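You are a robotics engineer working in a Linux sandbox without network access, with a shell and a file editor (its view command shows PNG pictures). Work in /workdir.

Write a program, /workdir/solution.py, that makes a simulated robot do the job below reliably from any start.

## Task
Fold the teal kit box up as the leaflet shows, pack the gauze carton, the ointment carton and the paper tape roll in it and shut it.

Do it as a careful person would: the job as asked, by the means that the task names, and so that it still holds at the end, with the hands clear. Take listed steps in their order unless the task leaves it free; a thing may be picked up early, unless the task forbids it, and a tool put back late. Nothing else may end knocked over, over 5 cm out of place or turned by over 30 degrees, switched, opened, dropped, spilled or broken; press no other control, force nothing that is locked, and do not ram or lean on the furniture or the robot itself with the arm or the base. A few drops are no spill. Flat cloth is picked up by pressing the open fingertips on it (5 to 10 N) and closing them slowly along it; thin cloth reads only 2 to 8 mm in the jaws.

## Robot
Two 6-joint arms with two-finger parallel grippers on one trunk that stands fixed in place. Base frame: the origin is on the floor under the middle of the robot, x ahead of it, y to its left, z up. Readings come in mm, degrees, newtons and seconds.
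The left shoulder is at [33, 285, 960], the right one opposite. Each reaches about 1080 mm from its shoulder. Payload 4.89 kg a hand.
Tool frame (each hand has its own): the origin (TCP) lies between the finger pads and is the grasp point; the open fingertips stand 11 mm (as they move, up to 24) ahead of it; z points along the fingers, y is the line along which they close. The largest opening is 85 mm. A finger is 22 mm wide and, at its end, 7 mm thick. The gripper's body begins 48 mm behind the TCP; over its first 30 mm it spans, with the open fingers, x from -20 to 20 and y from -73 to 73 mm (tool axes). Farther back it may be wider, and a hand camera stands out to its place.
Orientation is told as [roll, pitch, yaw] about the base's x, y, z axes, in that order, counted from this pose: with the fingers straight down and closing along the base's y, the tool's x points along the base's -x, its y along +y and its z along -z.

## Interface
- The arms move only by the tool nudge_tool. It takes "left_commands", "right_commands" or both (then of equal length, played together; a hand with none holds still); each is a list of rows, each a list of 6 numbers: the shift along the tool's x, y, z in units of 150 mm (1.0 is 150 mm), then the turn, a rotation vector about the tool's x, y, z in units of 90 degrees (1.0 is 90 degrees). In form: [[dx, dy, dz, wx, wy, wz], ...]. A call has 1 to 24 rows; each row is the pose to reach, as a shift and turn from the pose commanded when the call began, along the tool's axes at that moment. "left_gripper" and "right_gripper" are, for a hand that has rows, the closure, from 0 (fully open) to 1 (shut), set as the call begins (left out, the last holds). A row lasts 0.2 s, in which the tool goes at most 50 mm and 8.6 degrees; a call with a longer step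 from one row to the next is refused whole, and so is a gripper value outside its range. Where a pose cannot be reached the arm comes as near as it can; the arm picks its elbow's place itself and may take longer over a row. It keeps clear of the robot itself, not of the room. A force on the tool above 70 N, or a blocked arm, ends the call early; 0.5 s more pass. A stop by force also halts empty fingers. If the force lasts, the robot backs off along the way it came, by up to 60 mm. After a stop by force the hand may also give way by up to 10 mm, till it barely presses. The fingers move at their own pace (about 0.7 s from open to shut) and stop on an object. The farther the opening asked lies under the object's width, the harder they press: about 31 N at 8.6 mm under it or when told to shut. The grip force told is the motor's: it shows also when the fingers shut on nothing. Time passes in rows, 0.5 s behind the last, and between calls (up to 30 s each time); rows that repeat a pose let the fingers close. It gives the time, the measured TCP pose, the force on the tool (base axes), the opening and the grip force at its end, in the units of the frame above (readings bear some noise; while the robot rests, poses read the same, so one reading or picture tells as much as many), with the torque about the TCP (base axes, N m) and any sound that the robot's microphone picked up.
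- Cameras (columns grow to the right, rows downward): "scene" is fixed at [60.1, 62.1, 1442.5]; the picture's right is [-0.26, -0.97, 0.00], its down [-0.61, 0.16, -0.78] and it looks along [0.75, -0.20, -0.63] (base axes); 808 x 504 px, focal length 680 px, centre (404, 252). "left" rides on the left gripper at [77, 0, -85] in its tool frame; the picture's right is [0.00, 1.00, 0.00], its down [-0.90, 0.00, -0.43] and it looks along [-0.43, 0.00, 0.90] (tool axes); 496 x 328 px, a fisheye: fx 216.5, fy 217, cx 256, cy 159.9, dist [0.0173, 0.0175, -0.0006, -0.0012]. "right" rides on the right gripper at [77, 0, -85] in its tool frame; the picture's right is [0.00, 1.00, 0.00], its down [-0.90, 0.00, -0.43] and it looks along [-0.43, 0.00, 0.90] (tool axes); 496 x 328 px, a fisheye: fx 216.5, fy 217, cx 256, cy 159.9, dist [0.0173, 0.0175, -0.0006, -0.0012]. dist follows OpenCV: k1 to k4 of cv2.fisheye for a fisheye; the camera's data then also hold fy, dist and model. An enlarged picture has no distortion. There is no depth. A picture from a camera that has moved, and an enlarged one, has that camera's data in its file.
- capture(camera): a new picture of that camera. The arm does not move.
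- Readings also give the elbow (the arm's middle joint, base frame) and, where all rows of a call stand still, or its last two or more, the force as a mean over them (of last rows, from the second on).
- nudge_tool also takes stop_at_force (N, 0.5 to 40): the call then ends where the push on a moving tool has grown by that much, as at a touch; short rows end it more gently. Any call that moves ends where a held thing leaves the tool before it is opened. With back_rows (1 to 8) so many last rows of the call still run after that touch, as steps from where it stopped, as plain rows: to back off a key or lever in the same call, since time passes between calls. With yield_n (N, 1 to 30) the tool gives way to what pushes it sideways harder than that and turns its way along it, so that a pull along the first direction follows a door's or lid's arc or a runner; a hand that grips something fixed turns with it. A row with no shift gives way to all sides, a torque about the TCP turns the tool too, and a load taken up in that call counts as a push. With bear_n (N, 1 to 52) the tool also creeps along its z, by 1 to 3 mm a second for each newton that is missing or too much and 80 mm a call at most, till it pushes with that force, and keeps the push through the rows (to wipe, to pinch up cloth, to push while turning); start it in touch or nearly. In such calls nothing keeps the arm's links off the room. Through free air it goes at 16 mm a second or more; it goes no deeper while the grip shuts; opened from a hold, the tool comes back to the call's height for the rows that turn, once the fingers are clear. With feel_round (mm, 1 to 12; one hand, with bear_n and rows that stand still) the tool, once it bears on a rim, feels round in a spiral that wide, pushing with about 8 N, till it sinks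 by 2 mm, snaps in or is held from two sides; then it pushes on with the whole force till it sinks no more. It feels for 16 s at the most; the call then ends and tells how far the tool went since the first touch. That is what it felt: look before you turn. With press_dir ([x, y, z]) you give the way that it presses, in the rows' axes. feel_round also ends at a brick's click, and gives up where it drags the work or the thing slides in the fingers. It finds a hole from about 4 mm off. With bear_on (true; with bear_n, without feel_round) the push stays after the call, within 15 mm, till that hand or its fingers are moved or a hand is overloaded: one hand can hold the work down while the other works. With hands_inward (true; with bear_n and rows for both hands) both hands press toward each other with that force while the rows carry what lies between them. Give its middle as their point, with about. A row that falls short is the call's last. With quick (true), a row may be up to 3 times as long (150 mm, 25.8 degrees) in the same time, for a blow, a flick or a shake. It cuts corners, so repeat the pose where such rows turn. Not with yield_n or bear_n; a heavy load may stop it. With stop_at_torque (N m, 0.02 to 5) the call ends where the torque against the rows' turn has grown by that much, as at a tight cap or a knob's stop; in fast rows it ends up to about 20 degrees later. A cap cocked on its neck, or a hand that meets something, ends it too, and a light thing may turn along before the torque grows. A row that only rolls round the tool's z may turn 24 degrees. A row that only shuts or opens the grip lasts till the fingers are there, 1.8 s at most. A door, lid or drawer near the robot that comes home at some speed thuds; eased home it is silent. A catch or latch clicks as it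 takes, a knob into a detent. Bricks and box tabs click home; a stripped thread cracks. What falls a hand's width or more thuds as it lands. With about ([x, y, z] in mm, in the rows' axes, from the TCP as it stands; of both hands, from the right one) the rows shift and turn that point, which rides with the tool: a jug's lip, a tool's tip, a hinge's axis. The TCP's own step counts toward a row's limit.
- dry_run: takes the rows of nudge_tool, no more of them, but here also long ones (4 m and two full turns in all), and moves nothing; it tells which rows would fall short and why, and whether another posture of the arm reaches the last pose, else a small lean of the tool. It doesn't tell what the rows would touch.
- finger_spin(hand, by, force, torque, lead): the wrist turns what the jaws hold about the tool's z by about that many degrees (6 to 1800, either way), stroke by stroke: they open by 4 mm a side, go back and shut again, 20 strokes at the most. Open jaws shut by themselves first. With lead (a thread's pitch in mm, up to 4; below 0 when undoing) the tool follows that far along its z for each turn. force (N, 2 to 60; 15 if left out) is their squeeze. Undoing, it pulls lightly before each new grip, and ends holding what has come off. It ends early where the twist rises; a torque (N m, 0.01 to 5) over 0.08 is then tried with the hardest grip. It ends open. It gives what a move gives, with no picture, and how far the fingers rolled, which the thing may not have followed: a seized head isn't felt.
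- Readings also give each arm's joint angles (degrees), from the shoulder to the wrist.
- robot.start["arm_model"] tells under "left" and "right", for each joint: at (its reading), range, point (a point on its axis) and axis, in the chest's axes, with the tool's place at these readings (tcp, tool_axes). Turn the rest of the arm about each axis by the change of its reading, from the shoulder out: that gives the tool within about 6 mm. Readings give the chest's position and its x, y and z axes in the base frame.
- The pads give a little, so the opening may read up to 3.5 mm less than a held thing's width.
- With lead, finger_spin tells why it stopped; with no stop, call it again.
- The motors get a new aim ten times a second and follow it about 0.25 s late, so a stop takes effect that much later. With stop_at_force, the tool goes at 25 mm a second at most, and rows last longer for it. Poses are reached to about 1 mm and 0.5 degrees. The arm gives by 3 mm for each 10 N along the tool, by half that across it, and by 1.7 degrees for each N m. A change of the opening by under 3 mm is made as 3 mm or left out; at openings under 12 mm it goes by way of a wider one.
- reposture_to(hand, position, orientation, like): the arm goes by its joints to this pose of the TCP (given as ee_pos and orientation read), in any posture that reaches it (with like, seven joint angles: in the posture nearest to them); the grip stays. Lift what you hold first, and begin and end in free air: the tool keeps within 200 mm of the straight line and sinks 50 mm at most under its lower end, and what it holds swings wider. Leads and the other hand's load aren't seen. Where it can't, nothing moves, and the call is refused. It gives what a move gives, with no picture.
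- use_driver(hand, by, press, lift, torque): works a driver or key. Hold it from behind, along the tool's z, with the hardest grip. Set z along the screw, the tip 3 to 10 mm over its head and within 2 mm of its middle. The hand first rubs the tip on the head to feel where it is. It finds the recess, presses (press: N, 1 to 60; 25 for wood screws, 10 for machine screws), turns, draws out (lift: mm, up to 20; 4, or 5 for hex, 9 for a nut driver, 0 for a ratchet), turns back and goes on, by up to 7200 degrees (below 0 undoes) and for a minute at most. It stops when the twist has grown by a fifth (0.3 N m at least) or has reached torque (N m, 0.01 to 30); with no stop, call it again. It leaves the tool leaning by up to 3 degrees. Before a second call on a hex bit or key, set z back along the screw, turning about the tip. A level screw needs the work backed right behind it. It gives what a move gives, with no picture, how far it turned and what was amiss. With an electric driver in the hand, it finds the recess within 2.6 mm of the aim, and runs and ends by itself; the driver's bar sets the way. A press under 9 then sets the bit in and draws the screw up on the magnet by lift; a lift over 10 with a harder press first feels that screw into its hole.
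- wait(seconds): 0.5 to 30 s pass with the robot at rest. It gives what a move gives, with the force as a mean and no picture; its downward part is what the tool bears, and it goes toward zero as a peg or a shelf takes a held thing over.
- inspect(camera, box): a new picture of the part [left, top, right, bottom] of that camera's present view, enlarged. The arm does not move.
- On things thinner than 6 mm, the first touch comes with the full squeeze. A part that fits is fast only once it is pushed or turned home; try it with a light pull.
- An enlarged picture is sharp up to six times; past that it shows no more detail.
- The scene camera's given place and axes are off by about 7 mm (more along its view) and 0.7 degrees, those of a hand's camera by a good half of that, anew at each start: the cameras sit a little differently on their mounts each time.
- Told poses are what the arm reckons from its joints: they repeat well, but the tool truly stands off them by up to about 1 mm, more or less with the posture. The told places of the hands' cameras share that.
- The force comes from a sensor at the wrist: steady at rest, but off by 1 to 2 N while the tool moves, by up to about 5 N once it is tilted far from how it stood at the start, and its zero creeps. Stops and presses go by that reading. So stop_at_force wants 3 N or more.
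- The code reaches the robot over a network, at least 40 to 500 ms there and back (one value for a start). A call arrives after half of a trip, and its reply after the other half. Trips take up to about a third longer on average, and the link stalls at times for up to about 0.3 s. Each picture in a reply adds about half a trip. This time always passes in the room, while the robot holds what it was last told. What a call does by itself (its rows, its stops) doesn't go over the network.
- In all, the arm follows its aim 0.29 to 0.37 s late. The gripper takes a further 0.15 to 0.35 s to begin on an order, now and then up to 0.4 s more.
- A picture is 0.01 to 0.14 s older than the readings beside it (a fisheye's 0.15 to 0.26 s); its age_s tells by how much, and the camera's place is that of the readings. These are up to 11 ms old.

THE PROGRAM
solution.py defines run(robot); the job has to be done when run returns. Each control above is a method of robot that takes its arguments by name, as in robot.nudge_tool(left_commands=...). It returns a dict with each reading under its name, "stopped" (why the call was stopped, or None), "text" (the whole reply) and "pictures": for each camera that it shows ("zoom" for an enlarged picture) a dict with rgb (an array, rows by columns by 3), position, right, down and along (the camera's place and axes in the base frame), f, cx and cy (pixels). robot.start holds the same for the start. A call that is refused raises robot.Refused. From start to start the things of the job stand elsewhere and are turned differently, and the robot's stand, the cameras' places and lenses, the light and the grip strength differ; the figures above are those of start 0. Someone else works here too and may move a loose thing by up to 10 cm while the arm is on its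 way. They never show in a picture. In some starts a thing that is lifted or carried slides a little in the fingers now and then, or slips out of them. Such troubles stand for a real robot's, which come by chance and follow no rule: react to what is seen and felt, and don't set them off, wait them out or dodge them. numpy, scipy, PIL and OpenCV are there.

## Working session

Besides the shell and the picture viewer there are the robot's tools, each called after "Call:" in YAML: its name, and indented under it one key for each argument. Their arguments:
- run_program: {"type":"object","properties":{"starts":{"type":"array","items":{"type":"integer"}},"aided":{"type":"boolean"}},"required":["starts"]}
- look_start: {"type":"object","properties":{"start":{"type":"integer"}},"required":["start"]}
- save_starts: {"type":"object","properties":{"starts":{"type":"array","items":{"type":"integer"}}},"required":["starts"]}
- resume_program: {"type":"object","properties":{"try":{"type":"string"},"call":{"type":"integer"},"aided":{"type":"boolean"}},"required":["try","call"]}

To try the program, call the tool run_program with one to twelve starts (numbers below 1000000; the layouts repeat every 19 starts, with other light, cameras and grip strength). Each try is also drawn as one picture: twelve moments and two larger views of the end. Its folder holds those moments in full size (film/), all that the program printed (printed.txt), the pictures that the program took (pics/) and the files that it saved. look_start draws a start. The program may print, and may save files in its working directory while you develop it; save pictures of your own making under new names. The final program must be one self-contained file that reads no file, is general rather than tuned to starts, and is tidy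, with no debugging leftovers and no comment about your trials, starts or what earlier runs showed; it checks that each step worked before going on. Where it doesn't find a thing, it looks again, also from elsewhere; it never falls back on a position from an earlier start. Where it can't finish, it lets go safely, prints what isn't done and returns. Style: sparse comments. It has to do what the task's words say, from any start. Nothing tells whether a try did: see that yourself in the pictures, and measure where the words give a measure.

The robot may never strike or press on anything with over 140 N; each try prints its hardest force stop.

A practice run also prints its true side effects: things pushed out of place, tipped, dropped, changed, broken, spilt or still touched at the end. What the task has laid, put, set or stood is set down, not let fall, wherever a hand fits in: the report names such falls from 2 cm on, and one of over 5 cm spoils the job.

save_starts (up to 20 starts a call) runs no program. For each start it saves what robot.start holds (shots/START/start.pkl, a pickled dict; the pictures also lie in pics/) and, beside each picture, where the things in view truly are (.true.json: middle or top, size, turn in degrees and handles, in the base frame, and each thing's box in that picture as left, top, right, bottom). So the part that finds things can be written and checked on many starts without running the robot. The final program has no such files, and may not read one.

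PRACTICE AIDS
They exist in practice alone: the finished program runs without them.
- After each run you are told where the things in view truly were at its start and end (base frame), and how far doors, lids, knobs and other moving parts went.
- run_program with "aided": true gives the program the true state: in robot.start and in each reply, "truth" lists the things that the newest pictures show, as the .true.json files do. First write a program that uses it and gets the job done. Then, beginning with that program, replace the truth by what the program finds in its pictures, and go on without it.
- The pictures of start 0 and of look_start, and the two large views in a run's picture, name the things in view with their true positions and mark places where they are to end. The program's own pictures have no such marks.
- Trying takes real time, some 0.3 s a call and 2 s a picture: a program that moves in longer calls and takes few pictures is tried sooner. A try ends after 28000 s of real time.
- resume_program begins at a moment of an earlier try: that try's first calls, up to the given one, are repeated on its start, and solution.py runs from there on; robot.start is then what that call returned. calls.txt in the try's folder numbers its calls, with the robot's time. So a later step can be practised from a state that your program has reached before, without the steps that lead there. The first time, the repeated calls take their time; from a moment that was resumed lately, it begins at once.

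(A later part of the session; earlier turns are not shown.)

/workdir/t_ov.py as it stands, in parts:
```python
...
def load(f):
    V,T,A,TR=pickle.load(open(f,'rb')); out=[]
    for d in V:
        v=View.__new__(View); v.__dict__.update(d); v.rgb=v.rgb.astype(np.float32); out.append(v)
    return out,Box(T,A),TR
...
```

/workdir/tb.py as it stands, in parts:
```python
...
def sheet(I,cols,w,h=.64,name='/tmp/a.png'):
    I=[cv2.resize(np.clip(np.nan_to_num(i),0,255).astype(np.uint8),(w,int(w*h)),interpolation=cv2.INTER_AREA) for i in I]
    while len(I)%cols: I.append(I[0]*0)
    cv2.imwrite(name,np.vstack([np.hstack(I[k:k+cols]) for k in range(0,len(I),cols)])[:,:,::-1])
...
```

```bash
cd /workdir && cat sol/d_hooks.py; cat mk.py; cat tb.py; cat lg.py; ls; ls runs 2>/dev/null | tail -8
```

```text
# ---- dev hooks
import pickle,time,traceback
np.set_printoptions(suppress=True,precision=1,linewidth=200)
TRUTH={}; RIG=[]; SHOWGRIP=False; LOG=open('log.txt','w',buffering=1)
def log(*a): print(*a,file=LOG)
def GAP(d):
    A=[Posture(h,frame(Rotation.from_euler('xyz',d[h+'_orientation'],degrees=True).as_matrix()@DOWN,d[h+'_ee_pos']),min(85,d[h+'_grip_width'])) for h in HANDS]
    G=np.linalg.norm(A[0].balls[:,None]-A[1].balls,axis=-1)-A[0].radii[:,None]-A[1].radii; i,k=np.unravel_index(G.argmin(),G.shape)
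    return f'gap {G.min():.0f} {i-A[0].gripper},{k-A[1].gripper} own {A[0].own_room():.0f} {A[1].own_room():.0f}'
class Spy:
    def __init__(s,r): s.r=r; s.n=0; s.start=r.start; s.take(r.start); s.Refused=r.Refused
    def take(s,d):
        t=d.get('truth') or []
        if isinstance(t,dict): t=t.get('things',t)
        for x in t: TRUTH[x['name']]=x
        return d
    def __getattr__(s,name):
        def call(**k):
            s.n+=1; d=s.take(getattr(s.r,name)(**k))
            if d.get('stopped') and 'as was asked' not in d['stopped']: log('  STOP',s.n,d['stopped'][:70])
            for l in d['text'].splitlines():
                if l.startswith('heard'): log('  ',s.n,l[:50])
                if 'out of reach' in l: log('  REACH',s.n,l[:10],l[l.index(':'):][:200],GAP(d))
            if name=='nudge_tool':
                for h in HANDS:
                    if h+'_gripper' in k and RIG and SHOWGRIP: log('   grip',s.n,h[0],round(85*(1-k[h+'_gripper']),1),d[h+'_grip_width'],d[h+'_grip_force'])
                F=[np.linalg.norm(d[h+'_force']) for h in HANDS]
                if max(F)>32: log('   force',s.n,np.array(d['left_force']),np.array(d['right_force']))
            return d
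        return call
def true_angles(box):
    near,far=('right','left') if np.linalg.det(box.T)>0 else ('left','right')
    key={'front':'front wall','top':'wall top','inner':'inner wall','back':'back wall','lid':'lid'}
    out={}
    for n in NAMES[1:]:
        k=key.get(n,n.replace('near',near).replace('far',far).replace('wing','lid wing'))
        t=TRUTH.get('teal kit box '+k) if n!='flap' else next((v for m,v in TRUTH.items() if 'flap' in m),None)
        if t and 'now' in t: out[n]=t['now']
    return out
def short(n): return ''.join(w[0] for w in n.split()) if ' ' in n else n
def _report(self,box,spread,hinges,found,total,attempt):
    t=TRUTH.get('teal kit box'); A=true_angles(box) if t else {}
    e=f"err {box.T[:2,3]-t['centre'][:2]} {wrap(heading(box.T[:3,1])-90-t['yaw']):.1f}" if t else ''
    L=np.linalg.inv(self.table)@box.T
    log(f' {self.rig.robot.n} see{attempt or ""} {L[0,3]:.0f},{L[1,3]:.0f},{wrap(heading(L[:3,0])):.1f}',e,f'{found/max(total,1):.2f}/{total} sd{spread.max():.1f}',
        *[f"{short(h)}={box.angles[h]:.0f}"+(f"({A[h]:.0f})" if h in A else '') for h in box.angles if h in hinges or (abs(A.get(h,box.angles[h])-box.angles[h])>5)])
Bench.report=_report
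Job.note_trouble=lambda self,e: log(' TROUBLE',self.rig.robot.n,type(e).__name__,str(e)[:70],'in',*[f.name for f in traceback.extract_tb(e.__traceback__) if f.name!='g'][-4:])
def _ri(self,name):
    P=self.items[name]; t=TRUTH.get(name); L=np.linalg.inv(self.box.T)@P
    log(f' {self.rig.robot.n} {name[:5]} box {L[0,3]:.0f},{L[1,3]:.0f},{wrap(heading(L[:3,0]),180):.0f}',f"err {P[:2,3]-t['centre'][:2]} {wrap(heading(P[:3,0])-t['yaw'],90):.0f} z{t['centre'][2]:.0f}" if t else '')
Bench.report_item=_ri
_pics=Bench.pictures; _better=Bench.better_pictures
def _dumping(f):
    def g(self,points):
        V=f(self,points)
        if DUMP: pickle.dump(([dict(v.__dict__,rgb=v.rgb.round().astype(np.uint8),pixels=None) for v in V],self.box.T,self.box.angles,dict(TRUTH)),open(f'v{self.rig.robot.n:03d}.pkl','wb'))
        return V
    return g
Bench.pictures=_dumping(_pics); Bench.better_pictures=_dumping(_better); DUMP=True
_plan=Bench.plan
def _planned(self,*a,**k):
    P=_plan(self,*a,**k); log('   plan',*[f'{h[0]}{[round(float(v)) for v in c]}'.replace(' ','') for h,_,c in P]); return P
Bench.plan=_planned
_ps=Job.plan_shift
def _pls(self,*a,**k):
    P=_ps(self,*a,**k); log('   plan',P[1][0],'turn',P[0].turn,'lean',P[0].lean,*[[round(float(v)) for v in c[1]] for c in P[2:]]); return P
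Job.plan_shift=_pls
_st=Job.plan_stations
def _pst(self):
    inv=np.linalg.inv(self.table)
    log('room: edge',self.table[:3,3],round(heading(self.table[:3,1]),1),'ends',np.round(self.ends),'leaflet',apply(inv,self.leaflet[:3,3]).round(),'box',apply(inv,self.box.T[:3,3]).round(),{n[0]:apply(inv,P[:3,3])[:2].round().tolist() for n,P in self.seen().items()})
    for n in self.seen(): _ri(self,n)
    _st(self); log('stations',*[f'{short(n)}:{self.along(self.stations[n]):.0f}' for n in STEPS],'d',self.direction(self.box.T))
Job.plan_stations=_pst
STATES={}
def dump(j): return dict(T=j.box.T,angles=j.box.angles,table=j.table,ends=j.ends,leaflet=j.leaflet,items=j.items,errors=j.rig.errors,bends=j.bends,stations=j.stations,coming=j.coming,opening=j.rig.opening,target=j.rig.target)
def plain(v): return {k:plain(x) for k,x in v.items()} if isinstance(v,dict) else np.round(v,5).tolist() if v is not None else None
def restore(j,d):
    j.box=Box(np.array(d['T']),d['angles']); j.table=np.array(d['table']); j.ends=d['ends']; j.leaflet=np.array(d['leaflet'])
    j.items={k:None if v is None else np.array(v) for k,v in d['items'].items()}; j.bends.update({k:v for k,v in d['bends'].items() if k in j.bends}); j.rig.opening.update(d['opening'])
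    j.stations={k:np.array(T) for k,T in d['stations'].items()}; j.coming=[np.array(T) for T in d['coming']]
    for k,v in d['errors'].items(): j.rig.errors[k][:]=v
def traced(cls,name):
    f=getattr(cls,name)
    def g(self,*a,**k):
        STATES[self.rig.robot.n]=plain(dump(self)) if self.table is not None else None
        pickle.dump(STATES,open('states.pkl','wb'))
        log(f'#{self.rig.robot.n} {name}',*[x if isinstance(x,str) else round(x) for x in a if isinstance(x,(str,int,float))])
        return f(self,*a,**k)
    setattr(cls,name,g)
for _n in ('plan_stations','drag','fold','lay_lid_flat','roll_over','carry','shut','shift_item','push_in','let_go'):
    if hasattr(Job,_n): traced(Job,_n)
_settle=Rig.settle
def _settled(self,hands):
    for h in hands:
        d,a=gap(self.pose(h),self.aim[h])
        if d>4 or a>2: log('   SHORT',self.robot.n,h,round(d),round(a),'q',np.array(self.reading[h+'_joint angles']),'want',joints(h,self.target[h]))
    _settle(self,hands)
Rig.settle=_settled
_check=Rig.check_grip
def _checked(self,h):
    log('   holds',self.robot.n,round(self.opening[h],1),self.width(h),self.squeeze(h)); return _check(self,h)
Rig.check_grip=_checked
_run=run
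def run(robot):
    r=Spy(robot); r.n+=FIRST
    try:
        if not CODE: _run(r)
        else:
            j=Job(r)
            if STATE: restore(j,STATE)
            try: exec(CODE,globals()|{'j':j,'robot':r})
            finally: STATES[r.n]=j.box and plain(dump(j)); pickle.dump(STATES,open('states.pkl','wb'))
    except Exception: print(traceback.format_exc()[-400:]); log(traceback.format_exc()); robot.capture(camera='scene')
    t=TRUTH.get('teal kit box')
    if t: log('#',r.n,'end',{short(k):round(v) for k,v in true_angles(Box(np.eye(4))).items()})
def watch(j,keys,points=None):
    """dev: after every move, log true angles, tool poses and forces in box axes"""
    rig=j.rig; mv=rig.move; T=j.box.T; L=np.linalg.inv(T)
    def g(paths,*a,**k):
        try: return mv(paths,*a,**k)
        finally:
            rig.look('scene',apply(T,grid((-95,95),(-130,0),(0,90)) if points is None else points)); A=true_angles(j.box); tb=TRUTH['teal kit box']
            log(' w',rig.robot.n,*[f'{short(k)}{A.get(k,-99):.0f}' for k in keys],*[f"{h[0]}{apply(L@rig.pose(h),(0,0,tip_lead(rig.width(h)))).round().astype(int).tolist()}F{(rig.force(h)@T[:3,:3]).round().astype(int).tolist()}w{rig.width(h):.0f}/{rig.reading[h+'_grip_force']:.0f}".replace(' ','') for h in (paths or HANDS)],'box',apply(L,tb['centre'])[:2].round(),round(wrap(tb['yaw']+90-heading(T[:3,1]))))
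    rig.move=g
import sys,glob,pickle
# mk.py ["stmt;;stmt" [RUN CALL]]  -> solution.py with dev hooks
s=''.join(open(p).read() for p in sorted(glob.glob('sol/p[1-8]*.py')))+open('sol/d_hooks.py').read()
s+=f"\nCODE={(sys.argv[1].replace(';;',chr(10)) if len(sys.argv)>1 else '')!r}\n"
if len(sys.argv)>2:
    S=pickle.load(open(sorted(glob.glob(f'runs/{sys.argv[2]}*/states.pkl'))[0],'rb')); s+=f'STATE={S[int(sys.argv[3])]!r}\nFIRST={sys.argv[3]}\n'
else: s+='STATE=None\nFIRST=0\n'
open('solution.py','w').write(s)
import pickle,json,time,sys,glob,os
for p in sorted(glob.glob('sol/p[1-8]*.py')):
    if 'survey' not in p: exec(compile(open(p).read(),p,'exec'))
np.set_printoptions(suppress=True,precision=1,linewidth=200)
class Still:
    def __init__(s,n): s.start=pickle.load(open(f'shots/{n}/start.pkl','rb'))
def truth(s):
    T={}
    for c in ('scene','left','right'):
        for t in json.load(open(f'shots/{s}/pics/000_{c}.true.json'))['things']: T[t['name']]=t
    return T
def sheet(I,cols,w,h=.64,name='/tmp/a.png'):
    I=[cv2.resize(np.clip(np.nan_to_num(i),0,255).astype(np.uint8),(w,int(w*h)),interpolation=cv2.INTER_AREA) for i in I]
    while len(I)%cols: I.append(I[0]*0)
    cv2.imwrite(name,np.vstack([np.hstack(I[k:k+cols]) for k in range(0,len(I),cols)])[:,:,::-1])
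def first(s):
    f=f'/tmp/first{s}.pkl'
    rig=Rig(Still(s)); V=list(rig.first_view.values())
    if os.path.exists(f):
        T,E=pickle.load(open(f,'rb')); rig.errors.update(E); return rig,V,Box(T)
    b=search_box(Box(frame(p=teal_patch(V[0],740))),V,110,range(0,360,8))
    b,sd=fit_box(b,V,reaches=(20,12,8,5,3,2),cameras=rig.errors,height=20)
    pickle.dump((b.T,rig.errors),open(f,'wb'))
    return rig,V,b
def restored(run,call=None):
    f=sorted(glob.glob(f'runs/{run}*/states.pkl'))[0]; S=pickle.load(open(f,'rb')); d=S[call or max(S)]; s=int(f.split('start')[1].split('/')[0].split('_')[0])%19
    j=Job(Still(s)); j.box=Box(np.array(d['T']),d['angles']); j.table=np.array(d['table']); j.ends=d['ends']; j.leaflet=np.array(d['leaflet'])
    j.items={k:None if v is None else np.array(v) for k,v in d['items'].items()}; j.rig.opening.update(d['opening']); j.rig.target={h:np.array(v) for h,v in d['target'].items()}; j.rig.aim=dict(j.rig.target)
    j.stations={k:np.array(T) for k,T in d['stations'].items()}; j.coming=[np.array(T) for T in d['coming']]; return j
import sys,re,glob
# lg.py RUN [full]: the noteworthy lines of the dev logs
for f in sorted(glob.glob(f'runs/{sys.argv[1]}*/log.txt')):
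    L=open(f).read().splitlines(); print('==',f.split('/')[1]); step=''; out=[]
    for l in L:
        if l.startswith('#'): step=l; out.append(re.sub(r'^#(\d+) (fold )?','',l).replace('far ','f').replace('near ','n').replace('front ear','fe').replace('back ear','be').replace('shift_item ','').replace(' carton','').replace('paper ','')); continue
        if l.startswith('stations'): out.append(','.join(dict.fromkeys(re.findall(r':(-?\d+)',l)))+l[l.index(' d '):]); continue
        m=re.match(r' (\d+) see(\d?) \S+ (?:err \[\s*(\S+)\s+(\S+)\s*\] (\S+) )?\s*(\S+)/\S+ sd\S+(.*)',l)
        if m:
            bad=m[3] and (max(abs(float(m[3])),abs(float(m[4])))>2.5 or abs(float(m[5]))>1.3)
            if m[2] or bad or float(m[6])<.7: out.append('\n    '+l.strip()[:150]+'\n   ')
            elif m[7] and '=' in m[7]: out.append(m[7].strip().split()[0].split('=')[1] if len(m[7].split())<4 else '['+m[7].strip()+']')
        elif 'TROUBLE' in l or 'REACH' in l or ('STOP' in l and 'left the tool' not in l) or 'thud' in l or 'Error' in l or 'force' in l: out.append('\n    '+l.strip()[:150]+'\n   ')
        elif 'click' in l: out.append('click')
    s=re.sub(r'\n   +\n','\n',' '.join(out)); print(s[:int(sys.argv[2]) if len(sys.argv)>2 else 2200])
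arm.py
dev.py
ed.py
exp
geo.py
kin.py
lg.py
lib0.py
mk.py
mont.py
pics
runs
shots
sol
sol_bak035
sol_bak046
solution.py
start0
t_cal.py
t_cal2.py
t_dry.py
t_fit.py
t_hist.py
t_it.py
t_ov.py
t_plan.py
t_res.py
t_st.py
t_sv.py
t_why.py
tb.py
049_start0
050_start0
051_start25
051_start30
051_start32
051_start33
051_start34
051_start37
```

```bash
cd /workdir && tail -50 runs/051_start25/log.txt | cut -c1-220; echo; grep -n "room\|stations" runs/051_start25/log.txt; echo ======; tail -40 runs/051_start33/log.txt | cut -c1-220;  grep -n "room\|stations" runs/051_start33/log.txt
```

```text
#412 fold far wing 172
   plan l[0,27,30] r[90,-20]
   SHORT 415 right 5 1 q [ 33.5  61.1   0.   46.8 124.4 101.1  32.6] want [ 33.7  60.8  47.3 124.9 101.   32.3]
 419 see -46,-131,0.2 err [1.4 0.7] -0.2 0.90/518 sd0.2
 431 see -43,-131,-2.3 err [1.7 0.6] 0.4 0.92/535 sd0.2 back=8(6) fw=95(95)
#431 lay_lid_flat
#431 carry
   plan l[0,0]
 437 see -43,-131,-2.4 err [2.  0.6] 0.2 0.95/596 sd0.2
 445 see -46,-131,-0.3 err [2.2 0.7] 0.3 0.92/605 sd0.2
#445 fold near wing 169
   plan r[180,45,0] l[0,204,3,330,-30,0]
 452 see -46,-131,-0.3 err [1.8 0.5] 0.3 0.92/643 sd0.2
 466 see -45,-131,-0.0 err [1.1 0.2] -0.4 0.91/686 sd0.2 back=9(7) nw=95(96)
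#466 lay_lid_flat
#466 fold flap 112
   plan r[180,60,12] l[0,215,3,0,0,0]
 471 see -45,-130,0.0 err [1.7 0.1] -0.4 0.88/674 sd0.2
 484 see -44,-129,0.4 err [2.  0.9] 0.0 0.87/683 sd0.2 back=9(8) flap=66(64)
#484 lay_lid_flat
#484 shift_item gauze carton
   plan l turn 0 lean -30 [0, 0, 0, -12] [-30, -20, 3, 90]
 490 gauze box -26,472,-58 err [ 0.1 -0.1] 0 z751
   holds 497 42.5 42.4 0.0
 502 see -44,-129,0.5 err [2.2 0.8] 0.1 0.92/506 sd0.2
 505 gauze box -51,562,-59 err [ 0.3 -0.4] -2 z751
#505 shift_item gauze carton
 TROUBLE 505 NoWay the arms cannot bring the gauze carton there in pack shift_item _pls plan_shift
 507 see -44,-129,0.5 err [2.2 0.8] 0.1 0.92/506 sd0.2
#507 shift_item gauze carton
#507 shift_item gauze carton
 TROUBLE 507 NoWay the arms cannot bring the gauze carton there in pack shift_item _pls plan_shift
 509 see -44,-129,0.5 err [2.2 0.8] 0.1 0.92/506 sd0.2
#509 shift_item gauze carton
#509 shift_item gauze carton
 TROUBLE 509 NoWay the arms cannot bring the gauze carton there in pack shift_item _pls plan_shift
 511 see -44,-129,0.5 err [2.2 0.8] 0.1 0.92/506 sd0.2
#511 shift_item gauze carton
#511 shift_item gauze carton
 TROUBLE 511 NoWay the arms cannot bring the gauze carton there in pack shift_item _pls plan_shift
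 513 see -44,-129,0.5 err [2.2 0.8] 0.1 0.92/506 sd0.2
#513 shift_item gauze carton
#513 shift_item gauze carton
 TROUBLE 513 NoWay the arms cannot bring the gauze carton there in pack shift_item _pls plan_shift
 515 see -44,-129,0.5 err [2.2 0.8] 0.1 0.92/506 sd0.2
#515 shift_item gauze carton
#515 shift_item gauze carton
 TROUBLE 515 NoWay the arms cannot bring the gauze carton there in pack shift_item _pls plan_shift
#515 let_go
# 516 end {'front': 89, 'top': 85, 'inner': 94, 'back': 8, 'lid': 0, 'flap': 64, 'ns': 90, 'nfe': 90, 'nbe': 90, 'nw': 96, 'fs': 91, 'ffe': 90, 'fbe': 89, 'fw': 95}

2:#28 plan_stations
3:room: edge [696.6 144.  740. ] -0.4 ends [-453.  527.] leaflet [-359.   59.    0.] box [-163.  -39.    0.] {'g': [-72.0, 344.0], 'o': [-211.0, 313.0], 'p': [-78.0, -266.0]}
7:stations fs:-45 ns:-45 ffe:-45 nfe:-45 fbe:-45 nbe:-45 front:-45 top:-45 inner:-45 back:-45 fw:-133 nw:-133 flap:-133 lid:-133 d 1.0
======
   plan r[180,60,0] l[10,5,3,30,0,0]
 266 see -47,-66,-0.1 err [-0.1  1. ] -0.1 0.90/547 sd0.3
 277 see -47,-68,-1.2 err [0.2 1. ] -0.2 0.88/514 sd0.3 back=36(36)
#277 lay_lid_flat
   plan l[0,0,0] r[0,-10,3,90,0,-15]
 282 see -47,-67,-1.2 err [0.9 1.1] -0.2 0.84/489 sd0.3
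 293 see -47,-67,-1.2 err [0.3 0.5] -0.2 0.95/420 sd0.3 back=5(4) lid=-3(-2)
#293 fold far wing 172
   plan l[0,27,30] r[90,-20]
 299 see -45,-67,-1.1 err [ 0.5 -1.3] -0.1 0.93/462 sd0.2
 311 see -42,-67,-2.6 err [ 0.3 -0.7] 0.3 0.83/453 sd0.3 back=8(6) fw=101(98)
#311 lay_lid_flat
#311 carry
   plan l[0,0]
 317 see -44,-67,-2.7 err [0.1 1. ] 0.2 0.92/487 sd0.3
 325 see -47,-74,-0.4 err [0.3 1.5] -0.5 0.85/509 sd0.3
#325 fold near wing 169
   plan r[180,45,0] l[0,204,3,30,-30,0]
 332 see -46,-74,0.0 err [ 0.3 -0.2] -0.0 0.94/567 sd0.2
 346 see -45,-73,0.3 err [ 0.1 -0.6] 0.3 0.95/584 sd0.2 back=9(6) nw=96(96)
#346 lay_lid_flat
#346 fold flap 112
 TROUBLE 346 NoWay the arms cannot reach that in fold approach _planned plan
 349 see -46,-73,0.2 err [ 0.1 -0.1] 0.2 0.94/600 sd0.3
#349 fold flap 112
 TROUBLE 349 NoWay the arms cannot reach that in fold approach _planned plan
 352 see -46,-73,0.2 err [ 0.1 -0. ] 0.2 0.95/579 sd0.3
#352 fold flap 112
 TROUBLE 352 NoWay the arms cannot reach that in fold approach _planned plan
 355 see -46,-73,0.2 err [ 0.1 -0. ] 0.2 0.94/600 sd0.3
#355 fold flap 112
 TROUBLE 355 NoWay the arms cannot reach that in fold approach _planned plan
 358 see -46,-73,0.2 err [ 0.2 -0.1] 0.2 0.94/603 sd0.3
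#358 fold flap 112
 TROUBLE 358 NoWay the arms cannot reach that in fold approach _planned plan
 361 see -46,-73,0.2 err [0.1 0. ] 0.1 0.95/601 sd0.3
#361 fold flap 112
 TROUBLE 361 NoWay the arms cannot reach that in fold approach _planned plan
#361 let_go
# 363 end {'front': 89, 'top': 84, 'inner': 95, 'back': 6, 'lid': 0, 'flap': 1, 'ns': 90, 'nfe': 90, 'nbe': 92, 'nw': 96, 'fs': 90, 'ffe': 90, 'fbe': 91, 'fw': 98}
2:#27 plan_stations
3:room: edge [657.4 146.2 739.2] -0.0 ends [-417.  578.] leaflet [-359.   92.    0.] box [-173.  -42.    0.] {'g': [-53.0, 304.0], 'o': [-57.0, 419.0], 'p': [-173.0, -290.0]}
7:stations fs:-75 ns:-75 ffe:-75 nfe:-75 fbe:-75 nbe:-75 front:-75 top:-75 inner:-75 back:-75 fw:-75 nw:-75 flap:-75 lid:-75 d 1.0
```

```bash
cd /workdir && cat sol/p2_arm.py; cat sol/p4_room.py; ls runs/051_start25 runs/051_start25/film
```

```text
# ---------------------------------------------------------------- the arms

ARM_BASE = np.array([60.0, 420.0, 960.0])
MIRROR = {'left': np.array([1.0, 1, 1]), 'right': np.array([1.0, -1, 1])}
UPPER, FORE, OFFSET, LINK, TOOL = 425.0, 392.0, 134.0, 100.0, 242.0
JOINT_LOW = np.array([-100.0, -90, 5, -60, 15, -172])
JOINT_HIGH = np.array([100.0, 108, 160, 268, 165, 172])
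WIDEST = 85.0


def dot(a, b):
    return np.einsum('...i,...i', a, b)


def joints(hand, T):
    """Joint angles for tool poses, elbow up; the elbow's angle is negative beyond reach."""
    x, z = T[..., :3, 0] * MIRROR[hand], T[..., :3, 2] * MIRROR[hand]
    wrist = T[..., :3, 3] * MIRROR[hand] - TOOL * z - ARM_BASE
    pan = np.arctan2(wrist[..., 1], wrist[..., 0]) + np.arcsin(
        OFFSET / np.maximum(OFFSET, np.hypot(wrist[..., 0], wrist[..., 1])))
    out = np.stack([np.cos(pan), np.sin(pan), 0 * pan], -1)
    across = np.cross(Z, out)
    link = unit(np.cross(z, across))
    tip = wrist - LINK * link
    r, h = dot(tip, out), tip[..., 2]
    cos = (r * r + h * h - UPPER ** 2 - FORE ** 2) / (2 * UPPER * FORE)
    elbow = np.arccos(np.clip(cos, -1, 1))
    shoulder = np.arctan2(r, h) - np.arctan2(FORE * np.sin(elbow), UPPER + FORE * np.cos(elbow))
    pitch = np.arctan2(-link[..., 2], dot(link, out))
    return np.degrees(np.stack([
        -pan, shoulder, elbow - np.maximum(cos - 1, 0), shoulder + elbow - pitch,
        np.arccos(np.clip(-dot(z, across), -1, 1)), np.arctan2(dot(x, np.cross(z, link)), -dot(x, link))], -1))


ARM_RADII = np.array([78.0] * 2 + [66.0] * 2 + [52.0] * 4 + [64.0] * 3 + [46.0] * 5 + [46.0] * 8)
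SHYNESS = np.r_[[0] * 4, 5, 5, 20, 52, 32, [0] * 9, [2] * 6]  # the robot keeps the other arm that much farther off
FIXED, UPPER_ARM = 2, 11  # this many of the arm's balls cover its base, and reach up to its elbow


def chain(hand, q):
    """Tool poses for joint angles, and the middles of balls that cover the arm."""
    pan, shoulder, elbow, bend, tilt, spin = np.moveaxis(np.radians(q)[..., None], -2, 0)
    out = np.cos(pan) * X - np.sin(pan) * Y
    across = np.cross(Z, out)
    upper = UPPER * (np.sin(shoulder) * out + np.cos(shoulder) * Z)
    fore = FORE * (np.sin(shoulder + elbow) * out + np.cos(shoulder + elbow) * Z)
    link = np.cos(shoulder + elbow - bend) * out - np.sin(shoulder + elbow - bend) * Z
    z = -across * np.cos(tilt) - np.cross(link, across) * np.sin(tilt)
    x = np.cross(z, link) * np.sin(spin) - link * np.cos(spin)
    end = upper + fore
    wrist = end - OFFSET * across + LINK * link
    balls = ([0 * out + h * Z for h in (-120, 0)] + [-d * across for d in (70, 145)]
             + [t * upper - 138 * across for t in (0.2, 0.4, 0.6, 0.8)] + [upper - d * across for d in (140, 70, 0)]
             + [upper + t * fore - 7 * across for t in (0.2, 0.36, 0.52, 0.68, 0.84)]
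             + [end - d * across for d in (-10, 55)] + [wrist - d * link for d in (115, 55)]
             + [wrist + d * z for d in (-15, 25, 65, 105)])
    x, z = x * MIRROR[hand], z * MIRROR[hand]
    T = np.zeros(x.shape[:-1] + (4, 4))
    T[..., :3, :] = np.stack([x, np.cross(z, x), z, (wrist + ARM_BASE) * MIRROR[hand] + TOOL * z], -1)
    T[..., 3, 3] = 1
    return T, (np.stack(balls, -2) + ARM_BASE) * MIRROR[hand]


def tip_lead(opening):
    """How far the fingertips stand ahead of the TCP."""
    return 24 - 13 * (opening / WIDEST) ** 2


PADS = 12  # this many of the gripper's balls cover the finger pads


def gripper_balls(opening):
    g, t = opening / 2, tip_lead(opening)
    pads = [(x, s * (g + y), t - z, r) for s in (-1, 1) for x in (-6, 6)
            for y, z, r in ((3, 5, 5), (3.5, 17, 5.5), (7, 31, 6.5))]
    links = [(x, s * y, z, 11) for s in (-1, 1) for x in (-9, 9)
             for y, z in ((g + 14, t - 50), (0.6 * g + 38, -46), (0.3 * g + 52, -64), (0.2 * g + 38, -82))]
    body = [(0, 0, -62 + (opening < 20) * 20, 20), (0, 0, -105, 42), (77, 0, -89, 24), (-50, 0, -105, 27)]
    return np.array(pads + links + body, float)


def carried(poses, balls):
    """The middles of balls that ride with the tool."""
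    return np.einsum('...ij,kj->...ki', poses[..., :3, :3], balls[:, :3]) + poses[..., None, :3, 3]


def clearance(middles, radii, blocks):
    """How far balls stay from obstacles."""
    least = np.full(middles.shape[:-2], 500.0)
    for T, half in blocks:
        out = np.abs((middles - T[:3, 3]) @ T[:3, :3]) - half
        beyond = np.maximum(out, 0)
        least = np.minimum(least, (np.sqrt(dot(beyond, beyond)) + np.minimum(out.max(-1), 0) - radii).min(-1))
    return least


def ball_gaps(a, ra, b, rb):
    square = dot(a, a)[..., :, None] + dot(b, b)[..., None, :] - 2 * a @ np.swapaxes(b, -1, -2)
    return (np.sqrt(np.maximum(square, 0)) - ra[:, None] - rb).min((-1, -2))


class Posture:
    """One arm along a path: the balls that cover it, gripper first."""

    def __init__(self, hand, poses, opening, load=()):
        grip = np.array([*gripper_balls(opening), *load])
        self.balls = np.concatenate([carried(poses, grip), chain(hand, joints(hand, poses))[1]], -2)
        self.radii = np.r_[grip[:, 3], ARM_RADII]
        self.shy_radii = np.r_[grip[:, 3], ARM_RADII + SHYNESS]
        self.gripper = len(grip)

    def own_room(self):
        """Clearance of hand and wrist from the own upper arm and from the trunk."""
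        moving, upper = np.r_[PADS:self.gripper, -6:0], slice(self.gripper, self.gripper + UPPER_ARM)
        balls, radii = self.balls[..., moving, :], self.radii[moving]
        return np.minimum(ball_gaps(balls, radii, self.balls[..., upper, :], self.radii[upper]),
                          (balls[..., 0] - radii).min(-1) - 150)

    def room(self, blocks, first=0):
        """Clearance from obstacles, of the moving balls from the given one on."""
        moving = np.r_[first:self.gripper, self.gripper + FIXED:len(self.radii)]
        return clearance(self.balls[..., moving, :], self.radii[moving], blocks)
# ---------------------------------------------------------------- the room

def plane(T, xs, ys):
    """The points of a raster in the plane of T, by x and y."""
    return apply(T, grid(xs, ys, [0])).reshape(len(xs), len(ys), 3)


def darkening(views, T, xs, ys, width):
    """How steeply the table's plane darkens along x and y, as a mean over the views; teal does not count."""
    total, count = 0, 0.5
    for view in views:
        rgb = view.sample(plane(T, xs, ys))
        light = np.where(tealness(rgb) < 0.02, np.log(rgb[..., 0] + rgb[..., 1] + 10), np.nan)
        slope = -np.stack(np.gradient(cv2.GaussianBlur(light, (0, 0), width)), -1)
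        size = np.linalg.norm(slope, axis=-1, keepdims=True)
        total = total + np.nan_to_num(slope / (size + 0.04 / width))
        count = count + np.isfinite(size)
    return total / count ** 0.7


def strongest_line(views, T, xs, ys, turns=(0,), width=1):
    """The line across x at which the plane darkens most: its strength, and axes that have it as their y."""
    points, slope, best = grid(xs, ys), darkening(views, T, xs, ys, width).reshape(-1, 2), []
    for turn in turns:
        across, along = rot(turn * Z)[:2, :2].T
        score = np.maximum(slope @ across - np.abs(slope @ along), 0)
        sums = np.histogram(points @ across, xs - (xs[1] - xs[0]) / 2, weights=score)[0]
        sums = np.convolve(sums, [0.5, 1, 0.5], 'same')
        best.append((sums.max(), turn, xs[sums.argmax()]))
    strength, turn, distance = max(best)
    return strength, T @ frame(rot(turn * Z)) @ frame(p=distance * X)


def find_edge(box, views):
    """The table's axes: the origin on its front edge, x off that edge, y along it away from the robot."""
    lines = [strongest_line(views, box.T @ frame(np.diag([side, 1, 1]), 45 * Y), np.arange(60, 340, 4.0),
                            np.arange(-480, 480, 4.0), np.arange(-42, 42, 0.5)) for side in (1, -1)]
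    T = max(lines, key=lambda line: line[0])[1]
    T = strongest_line(views, T, np.arange(-24, 24.0), np.arange(-400, 400.0), np.arange(-2, 2, 0.1), 2)[1]
    return T @ np.diag([1, np.sign(T[:3, 1] @ T[:3, 3]), 1, 1])


def find_ends(T, views, things):
    """Where along the edge the table ends, beyond the points of the things on it."""
    ends = []
    for sign in (-1, 1):
        first = (sign * apply(np.linalg.inv(T), things)[:, 1]).max() + 15
        line = strongest_line(views, T @ frame(np.column_stack([sign * Y, -X, Z])),
                              np.arange(first, first + 360, 4.0), np.arange(20, 500, 4.0))[1]
        ends.append(apply(np.linalg.inv(T), line[:3, 3])[1])
    return ends


LEAFLET = (324, 420)  # up its slope and across
LEAFLET_LEAN = 35


def find_leaflet(T, views):
    """The leaflet's axes: the origin in the middle of its foot, x up its slope, z out of its face."""
    foot = strongest_line(views, T, np.arange(-460, -260, 3.0), np.arange(-360, 360, 3.0), np.arange(-6, 6, 0.5))[1]
    F = foot @ frame(rot([0, -90 - LEAFLET_LEAN, 0]) @ np.diag([1, 1, -1]))
    xs, ys, wide = np.arange(6, LEAFLET[0], 5.0), np.arange(-500, 500, 5.0), LEAFLET[1] // 5
    sides = darkening(views, F, xs, ys, 1)[..., 1].mean(0)
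    teal = np.mean([tealness(view.sample(plane(F, xs, ys))) > 0.08 for view in views], (0, 1))
    score = np.convolve(teal, np.ones(wide + 1), 'valid') / teal.sum() + sides[wide:] - sides[:-wide]
    return F @ frame(p=ys[score.argmax() + wide // 2] * Y)


GAUZE, OINTMENT, TAPE = 'gauze carton', 'ointment carton', 'paper tape roll'
SIZES = {GAUZE: (58, 55, 22), OINTMENT: (92, 28, 21), TAPE: (44, 44, 19)}


def item_block(name, pose, margin=0.0):
    half = np.array(SIZES[name]) * [0.5, 0.5, 1] + margin
    return block(pose, half * [-1, -1, 0], half)


def item_balls(name):
    """Balls that cover an item, in its own axes."""
    length, width, height = SIZES[name]
    if name == TAPE:
        return np.array([(*(13 * rot(turn * Z)[0, :2]), height / 2, 9.5) for turn in range(0, 360, 45)])
    spots = grid(span(10 - length / 2, length / 2 - 10, 14), span(10 - width / 2, width / 2 - 10, 14), [height / 2])
    return np.c_[spots, np.full(len(spots), 10.5)]


def ring_mean(image, inner, outer, step):
    axis = step * np.arange(-int(outer / step), int(outer / step) + 1)
    radius = np.hypot(*np.meshgrid(axis, axis))
    kernel = ((radius >= inner) & (radius <= outer)).astype(np.float32)
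    known = cv2.filter2D(np.isfinite(image).astype(np.float32), -1, kernel)
    total = cv2.filter2D(np.nan_to_num(image).astype(np.float32), -1, kernel)
    return np.where(known > 0.8 * kernel.sum(), total / np.maximum(known, 1), np.nan)


def tints(rgb, ground):
    """Logarithms of red, green and blue against the usual colour of the ground."""
    ground = ground[np.isfinite(ground[..., 0])]
    plain = ground[tealness(ground) < 0.05]
    usual = np.median(plain if len(plain) > 10 else np.vstack([ground, [120, 105, 85]]), 0)
    return np.moveaxis(np.log((rgb + 8) / (usual + 8)), -1, 0)


def likeness(name, rgb, step):
    """How much each place of a top view looks like the middle of this item; about 1 where it is."""
    r, g, b = tints(rgb, rgb)
    if name == TAPE:
        hole, ring, around = (ring_mean(b + r, *radii, step) for radii in ((0, 10), (14.5, 20.5), (25, 31)))
        return np.minimum(0.6 * (ring - hole), 1.25 * (ring - around) + 0.5)
    tint = b - g - 0.45 * (g - r) - 0.17 if name == GAUZE else r - g - 0.06 - np.maximum(g - b, 0)
    return ring_mean(np.clip(tint / 0.12, 0, 1), 0, 26 if name == GAUZE else 18, step)


def spot_item(name, views, T, xs, ys, most=1):
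    """The likeliest place of an item that lies on the plane of T, and how sure that is."""
    points = plane(T, xs, ys)
    maps = np.array([likeness(name, view.sample(points + SIZES[name][2] * Z), xs[1] - xs[0]) for view in views])
    score = np.nansum(np.clip(maps, -0.2, most), 0) / (np.isfinite(maps).sum(0) + 0.4)
    return points.reshape(-1, 3)[score.argmax()], score.max()


def fit_carton(name, views, place):
    """The pose at which the carton's silhouette stands out best from its ground."""
    length, width, height = SIZES[name]
    rim = np.array([row for s in (-0.5, 0.5) for t in np.linspace(-0.42, 0.42, 12)
                    for row in ((t * length, s * width, 0, 0, 2 * s, 0), (s * length, t * width, 0, 2 * s, 0, 0))])
    around = place + 70 * np.array([rot(turn * Z)[0] for turn in range(0, 360, 6)])
    grounds = [(view, view.sample(around)) for view in views if view.shows(view.project(around)).sum() > 15]

    def contrast(view, ground, points):
        rgb = view.sample(points)
        r, g, b = tints(rgb, ground)
        return np.minimum(np.abs(r - g) + np.abs(b - g) + np.maximum(b, 0), 0.35) * (tealness(rgb) < 0.12)

    yaw = 0
    for turns, radius, step, band in ((range(0, 180, 6), 40, 4, 4), (range(-6, 7, 2), 5, 1, 2), (range(-2, 3), 1, 0.5, 1.2)):
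        places, best = place + grid(*[span(-radius, radius, step)] * 2, [0]), []
        for turn in turns:
            R = rot((yaw + turn) * Z)
            points, normals, score = rim[:, :3] @ R.T, rim[:, 3:] @ R.T, np.zeros(len(places))
            for view, ground in grounds:
                facing = (dot(normals, view.eye() - place - points) > 0)[:, None]
                inner = points + np.where(facing, band * (Z - 0.5 * normals), height * Z - band * normals)
                outer = points + np.where(facing, 0, height * Z) + band * normals
                score += np.nansum(contrast(view, ground, places[:, None] + inner)
                                   - contrast(view, ground, places[:, None] + outer), 1)
            best.append((score.max(), yaw + turn, tuple(places[score.argmax()])))
        _, yaw, place = max(best)
        place = np.array(place)
    return frame(rot(yaw * Z), place)


def find_item(name, views, T, xs, ys):
    """The pose of an item on the plane of T, or None."""
    place, sure = spot_item(name, views, T, xs, ys)
    if sure < 0.2:
        return None
    if name == TAPE:
        return frame(p=spot_item(name, views, frame(p=place), *[np.arange(-42, 43.0)] * 2, most=5)[0])
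    return fit_carton(name, views, place)
runs/051_start25:
calls.txt
film
film.png
log.txt
pics
printed.txt
solution.py
states.pkl
v031.pkl
v037.pkl
v050.pkl
v053.pkl
v059.pkl
v068.pkl
v073.pkl
v082.pkl
v088.pkl
v096.pkl
v104.pkl
v116.pkl
v123.pkl
v131.pkl
v138.pkl
v152.pkl
v157.pkl
v171.pkl
v176.pkl
v191.pkl
v197.pkl
v211.pkl
v217.pkl
v225.pkl
v231.pkl
v245.pkl
v251.pkl
v265.pkl
v271.pkl
v283.pkl
v288.pkl
v301.pkl
v306.pkl
v319.pkl
v329.pkl
v351.pkl
v356.pkl
v363.pkl
v369.pkl
v381.pkl
v386.pkl
v398.pkl
v404.pkl
v412.pkl
v419.pkl
v431.pkl
v437.pkl
v445.pkl
v452.pkl
v466.pkl
v471.pkl
v484.pkl
v490.pkl
v502.pkl
v505.pkl
v507.pkl
v509.pkl
v511.pkl
v513.pkl
v515.pkl

runs/051_start25/film:
00_0s.png
01_44s.png
02_62s.png
03_133s.png
04_194s.png
05_281s.png
06_356s.png
07_501s.png
08_700s.png
09_909s.png
10_1018s.png
11_1138s.png
```

```bash
cd /workdir && sed -n 484,503p runs/051_start25/calls.txt | cut -c1-260; cat runs/051_start25/printed.txt | tail -20; ls runs/051_start25/pics | tail -20; cat t_hist.py
```

```text
484 1092.8 s inspect
485 1098.5 s nudge_tool
486 1103.8 s nudge_tool
487 1105.6 s nudge_tool
488 1105.7 s inspect
489 1105.9 s inspect
490 1106.1 s inspect
491 1109.0 s nudge_tool
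492 1110.5 s nudge_tool
493 1112.6 s nudge_tool
494 1114.8 s nudge_tool
495 1116.5 s nudge_tool
496 1118.2 s nudge_tool
497 1121.0 s nudge_tool
498 1122.7 s nudge_tool
499 1125.1 s nudge_tool
500 1126.7 s nudge_tool
501 1126.8 s inspect
502 1127.0 s inspect
503 1127.2 s inspect
Stopped: the arms cannot bring the gauze carton there. Not done: packing the gauze carton, packing the ointment carton, packing the paper tape roll, shutting the box.
557_zoom.json
557_zoom.png
558_zoom.json
558_zoom.png
559_zoom.json
559_zoom.png
561_zoom.json
561_zoom.png
562_zoom.json
562_zoom.png
563_zoom.json
563_zoom.png
564_zoom.json
564_zoom.png
565_zoom.json
565_zoom.png
566_zoom.json
566_zoom.png
567_zoom.json
567_zoom.png
import pickle,glob,sys
import numpy as np
K=['left side','right side','left front ear','right front ear','left back ear','right back ear','front wall','wall top','inner wall','back wall','lid']
for run in sys.argv[1:]:
    run,*lim=run.split(':'); lo,hi=(map(int,lim) if lim else (0,9999)); print(run,K); last=None
    for f in sorted(glob.glob(f'runs/{run}/v*.pkl'),key=lambda f:int(f.split('/v')[1][:-4])):
        n=int(f.split('/v')[1][:-4])
        if not lo<=n<=hi: continue
        V,T,A,TR=pickle.load(open(f,'rb'))
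        r=[round(TR.get('teal kit box '+k,{}).get('now',-99)) for k in K]
        if r!=last: print(n,*[f'{v:4d}' for v in r])
        last=r
```

```bash
cd /workdir && export OMP_NUM_THREADS=1 && cat > /tmp/t1.py <<'E'
from tb import *
I=[]
for n in (484,490,502,505):
    V,T,A,TR=pickle.load(open(f'runs/051_start25/v{n}.pkl','rb'))
    print(n,[(k,TR[k]['centre'],TR[k].get('yaw')) for k in TR if 'gauze' in k or 'oint' in k])
    if n in (490,505): I+= [v['rgb'] for v in V][:3]
sheet(I,3,520)
E
PYTHONPATH=. python /tmp/t1.py
```

```text
Traceback (most recent call last):
  File "/tmp/t1.py", line 1, in <module>
    from tb import *
  File "/workdir/tb.py", line 3, in <module>
    if 'survey' not in p: exec(compile(open(p).read(),p,'exec'))
                          ~~~~^^^^^^^^^^^^^^^^^^^^^^^^^^^^^^^^^^
  File "sol/p1_geom.py", line 11, in <module>
    import cv2
ModuleNotFoundError: No module named 'cv2'
```

View /tmp/a.png

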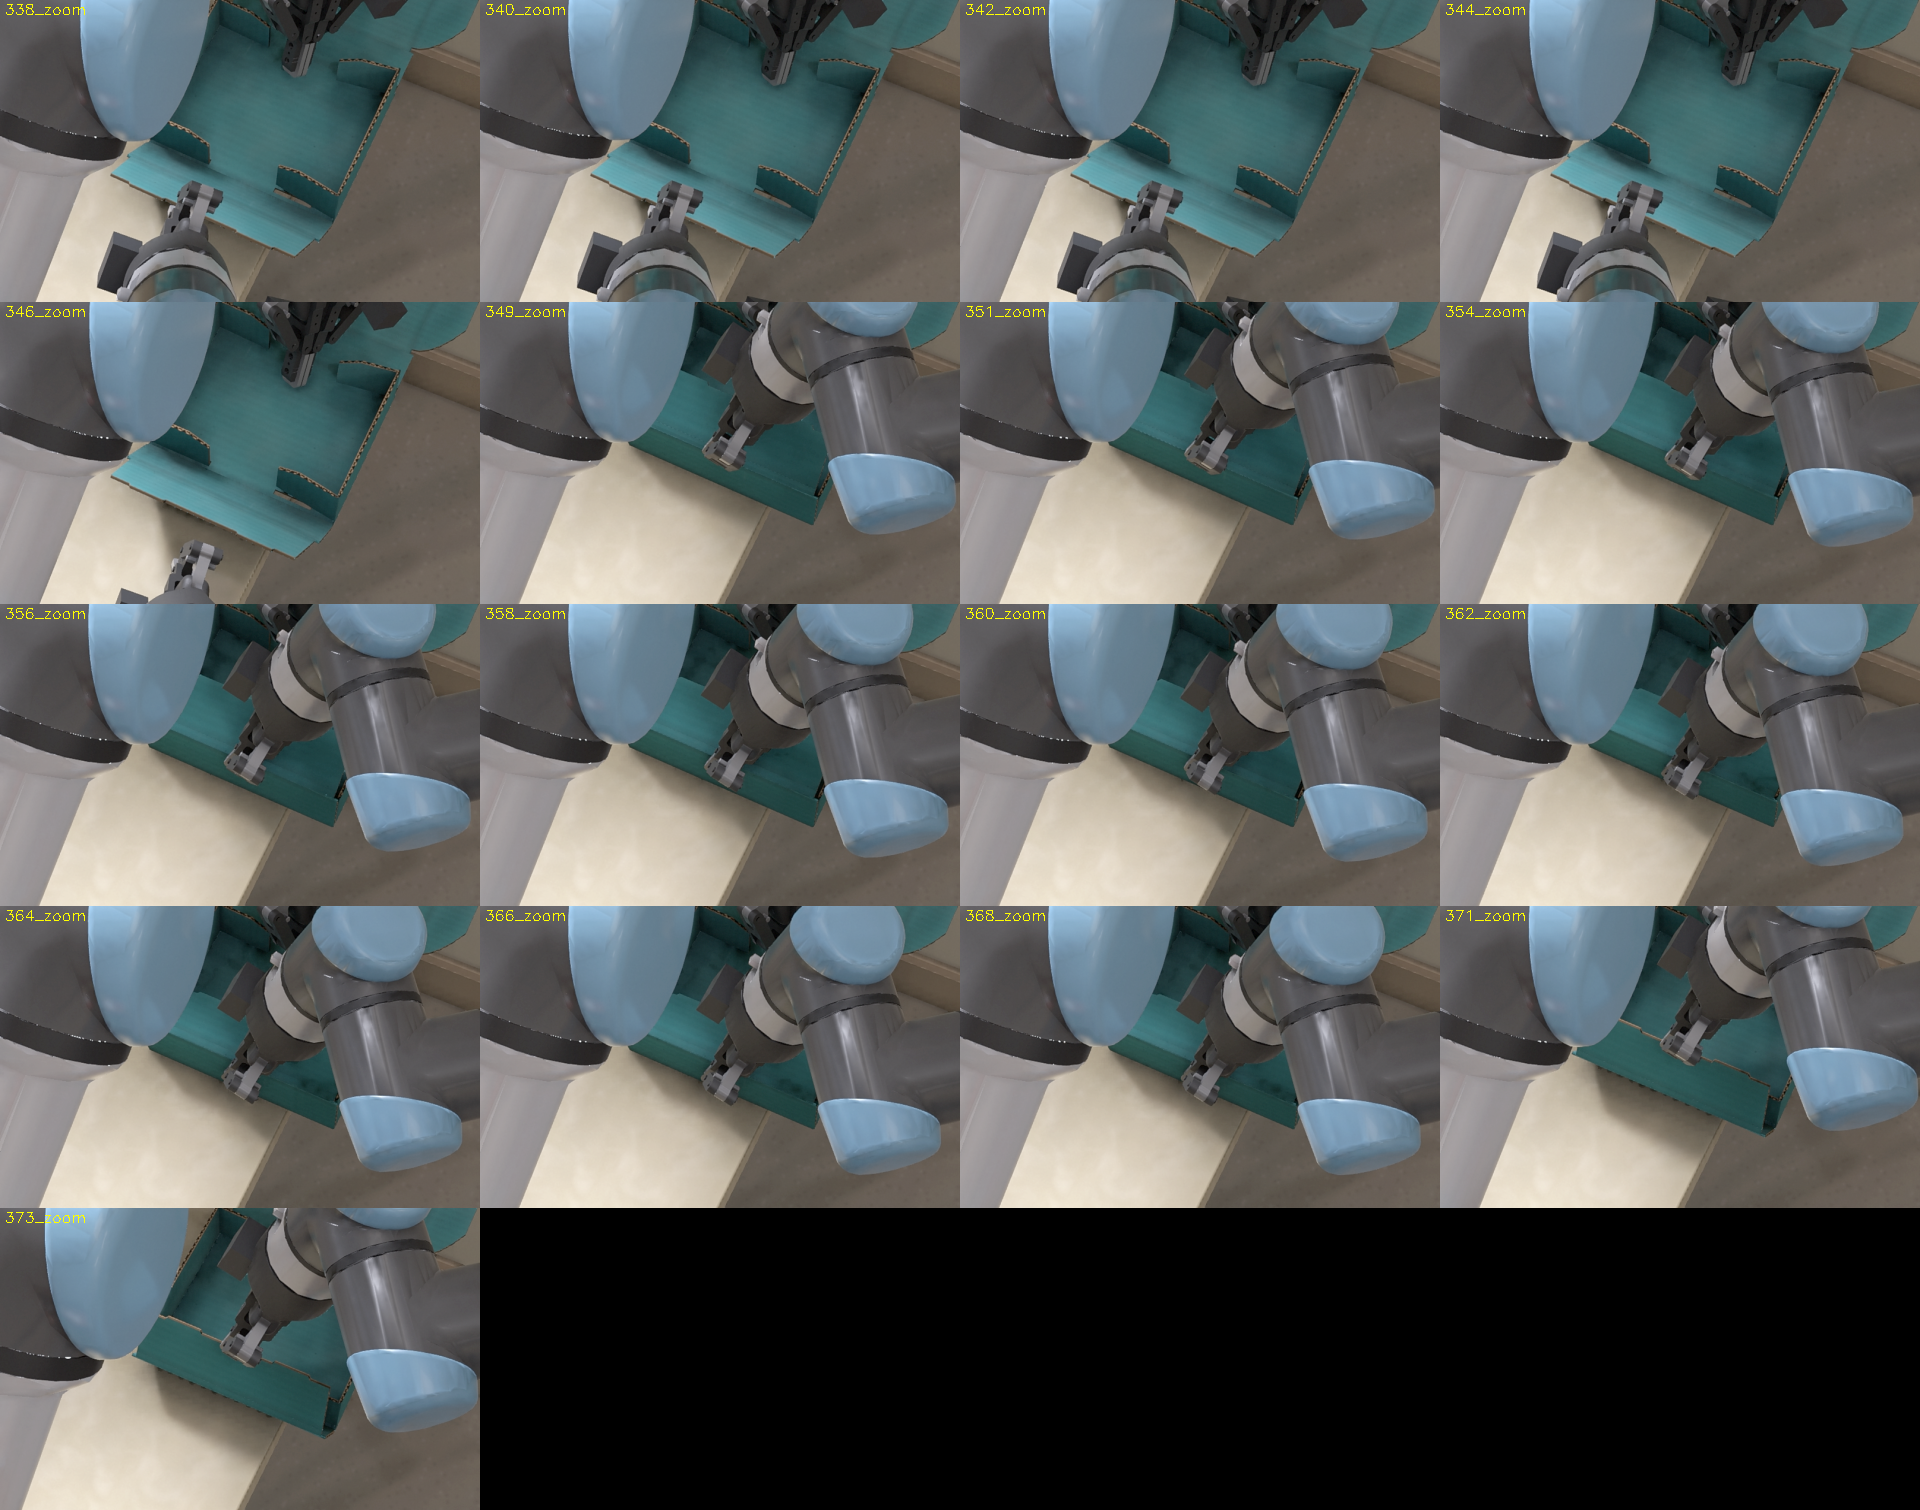

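```bash
cd /workdir && export OMP_NUM_THREADS=1 && cp /tmp/t1.py t_x.py && python t_x.py
```

```text
484 [('gauze carton', [1040.0, 215.0, 751.0], 32.0), ('ointment carton', [1008.0, 353.0, 750.0], 58.0)]
490 [('gauze carton', [1040.0, 215.0, 751.0], 32.0), ('ointment carton', [1008.0, 353.0, 750.0], 58.0)]
502 [('gauze carton', [1130.0, 241.0, 751.0], 33.0), ('ointment carton', [1008.0, 353.0, 750.0], 58.0)]
505 [('gauze carton', [1130.0, 241.0, 751.0], 33.0), ('ointment carton', [1008.0, 353.0, 750.0], 58.0)]
```

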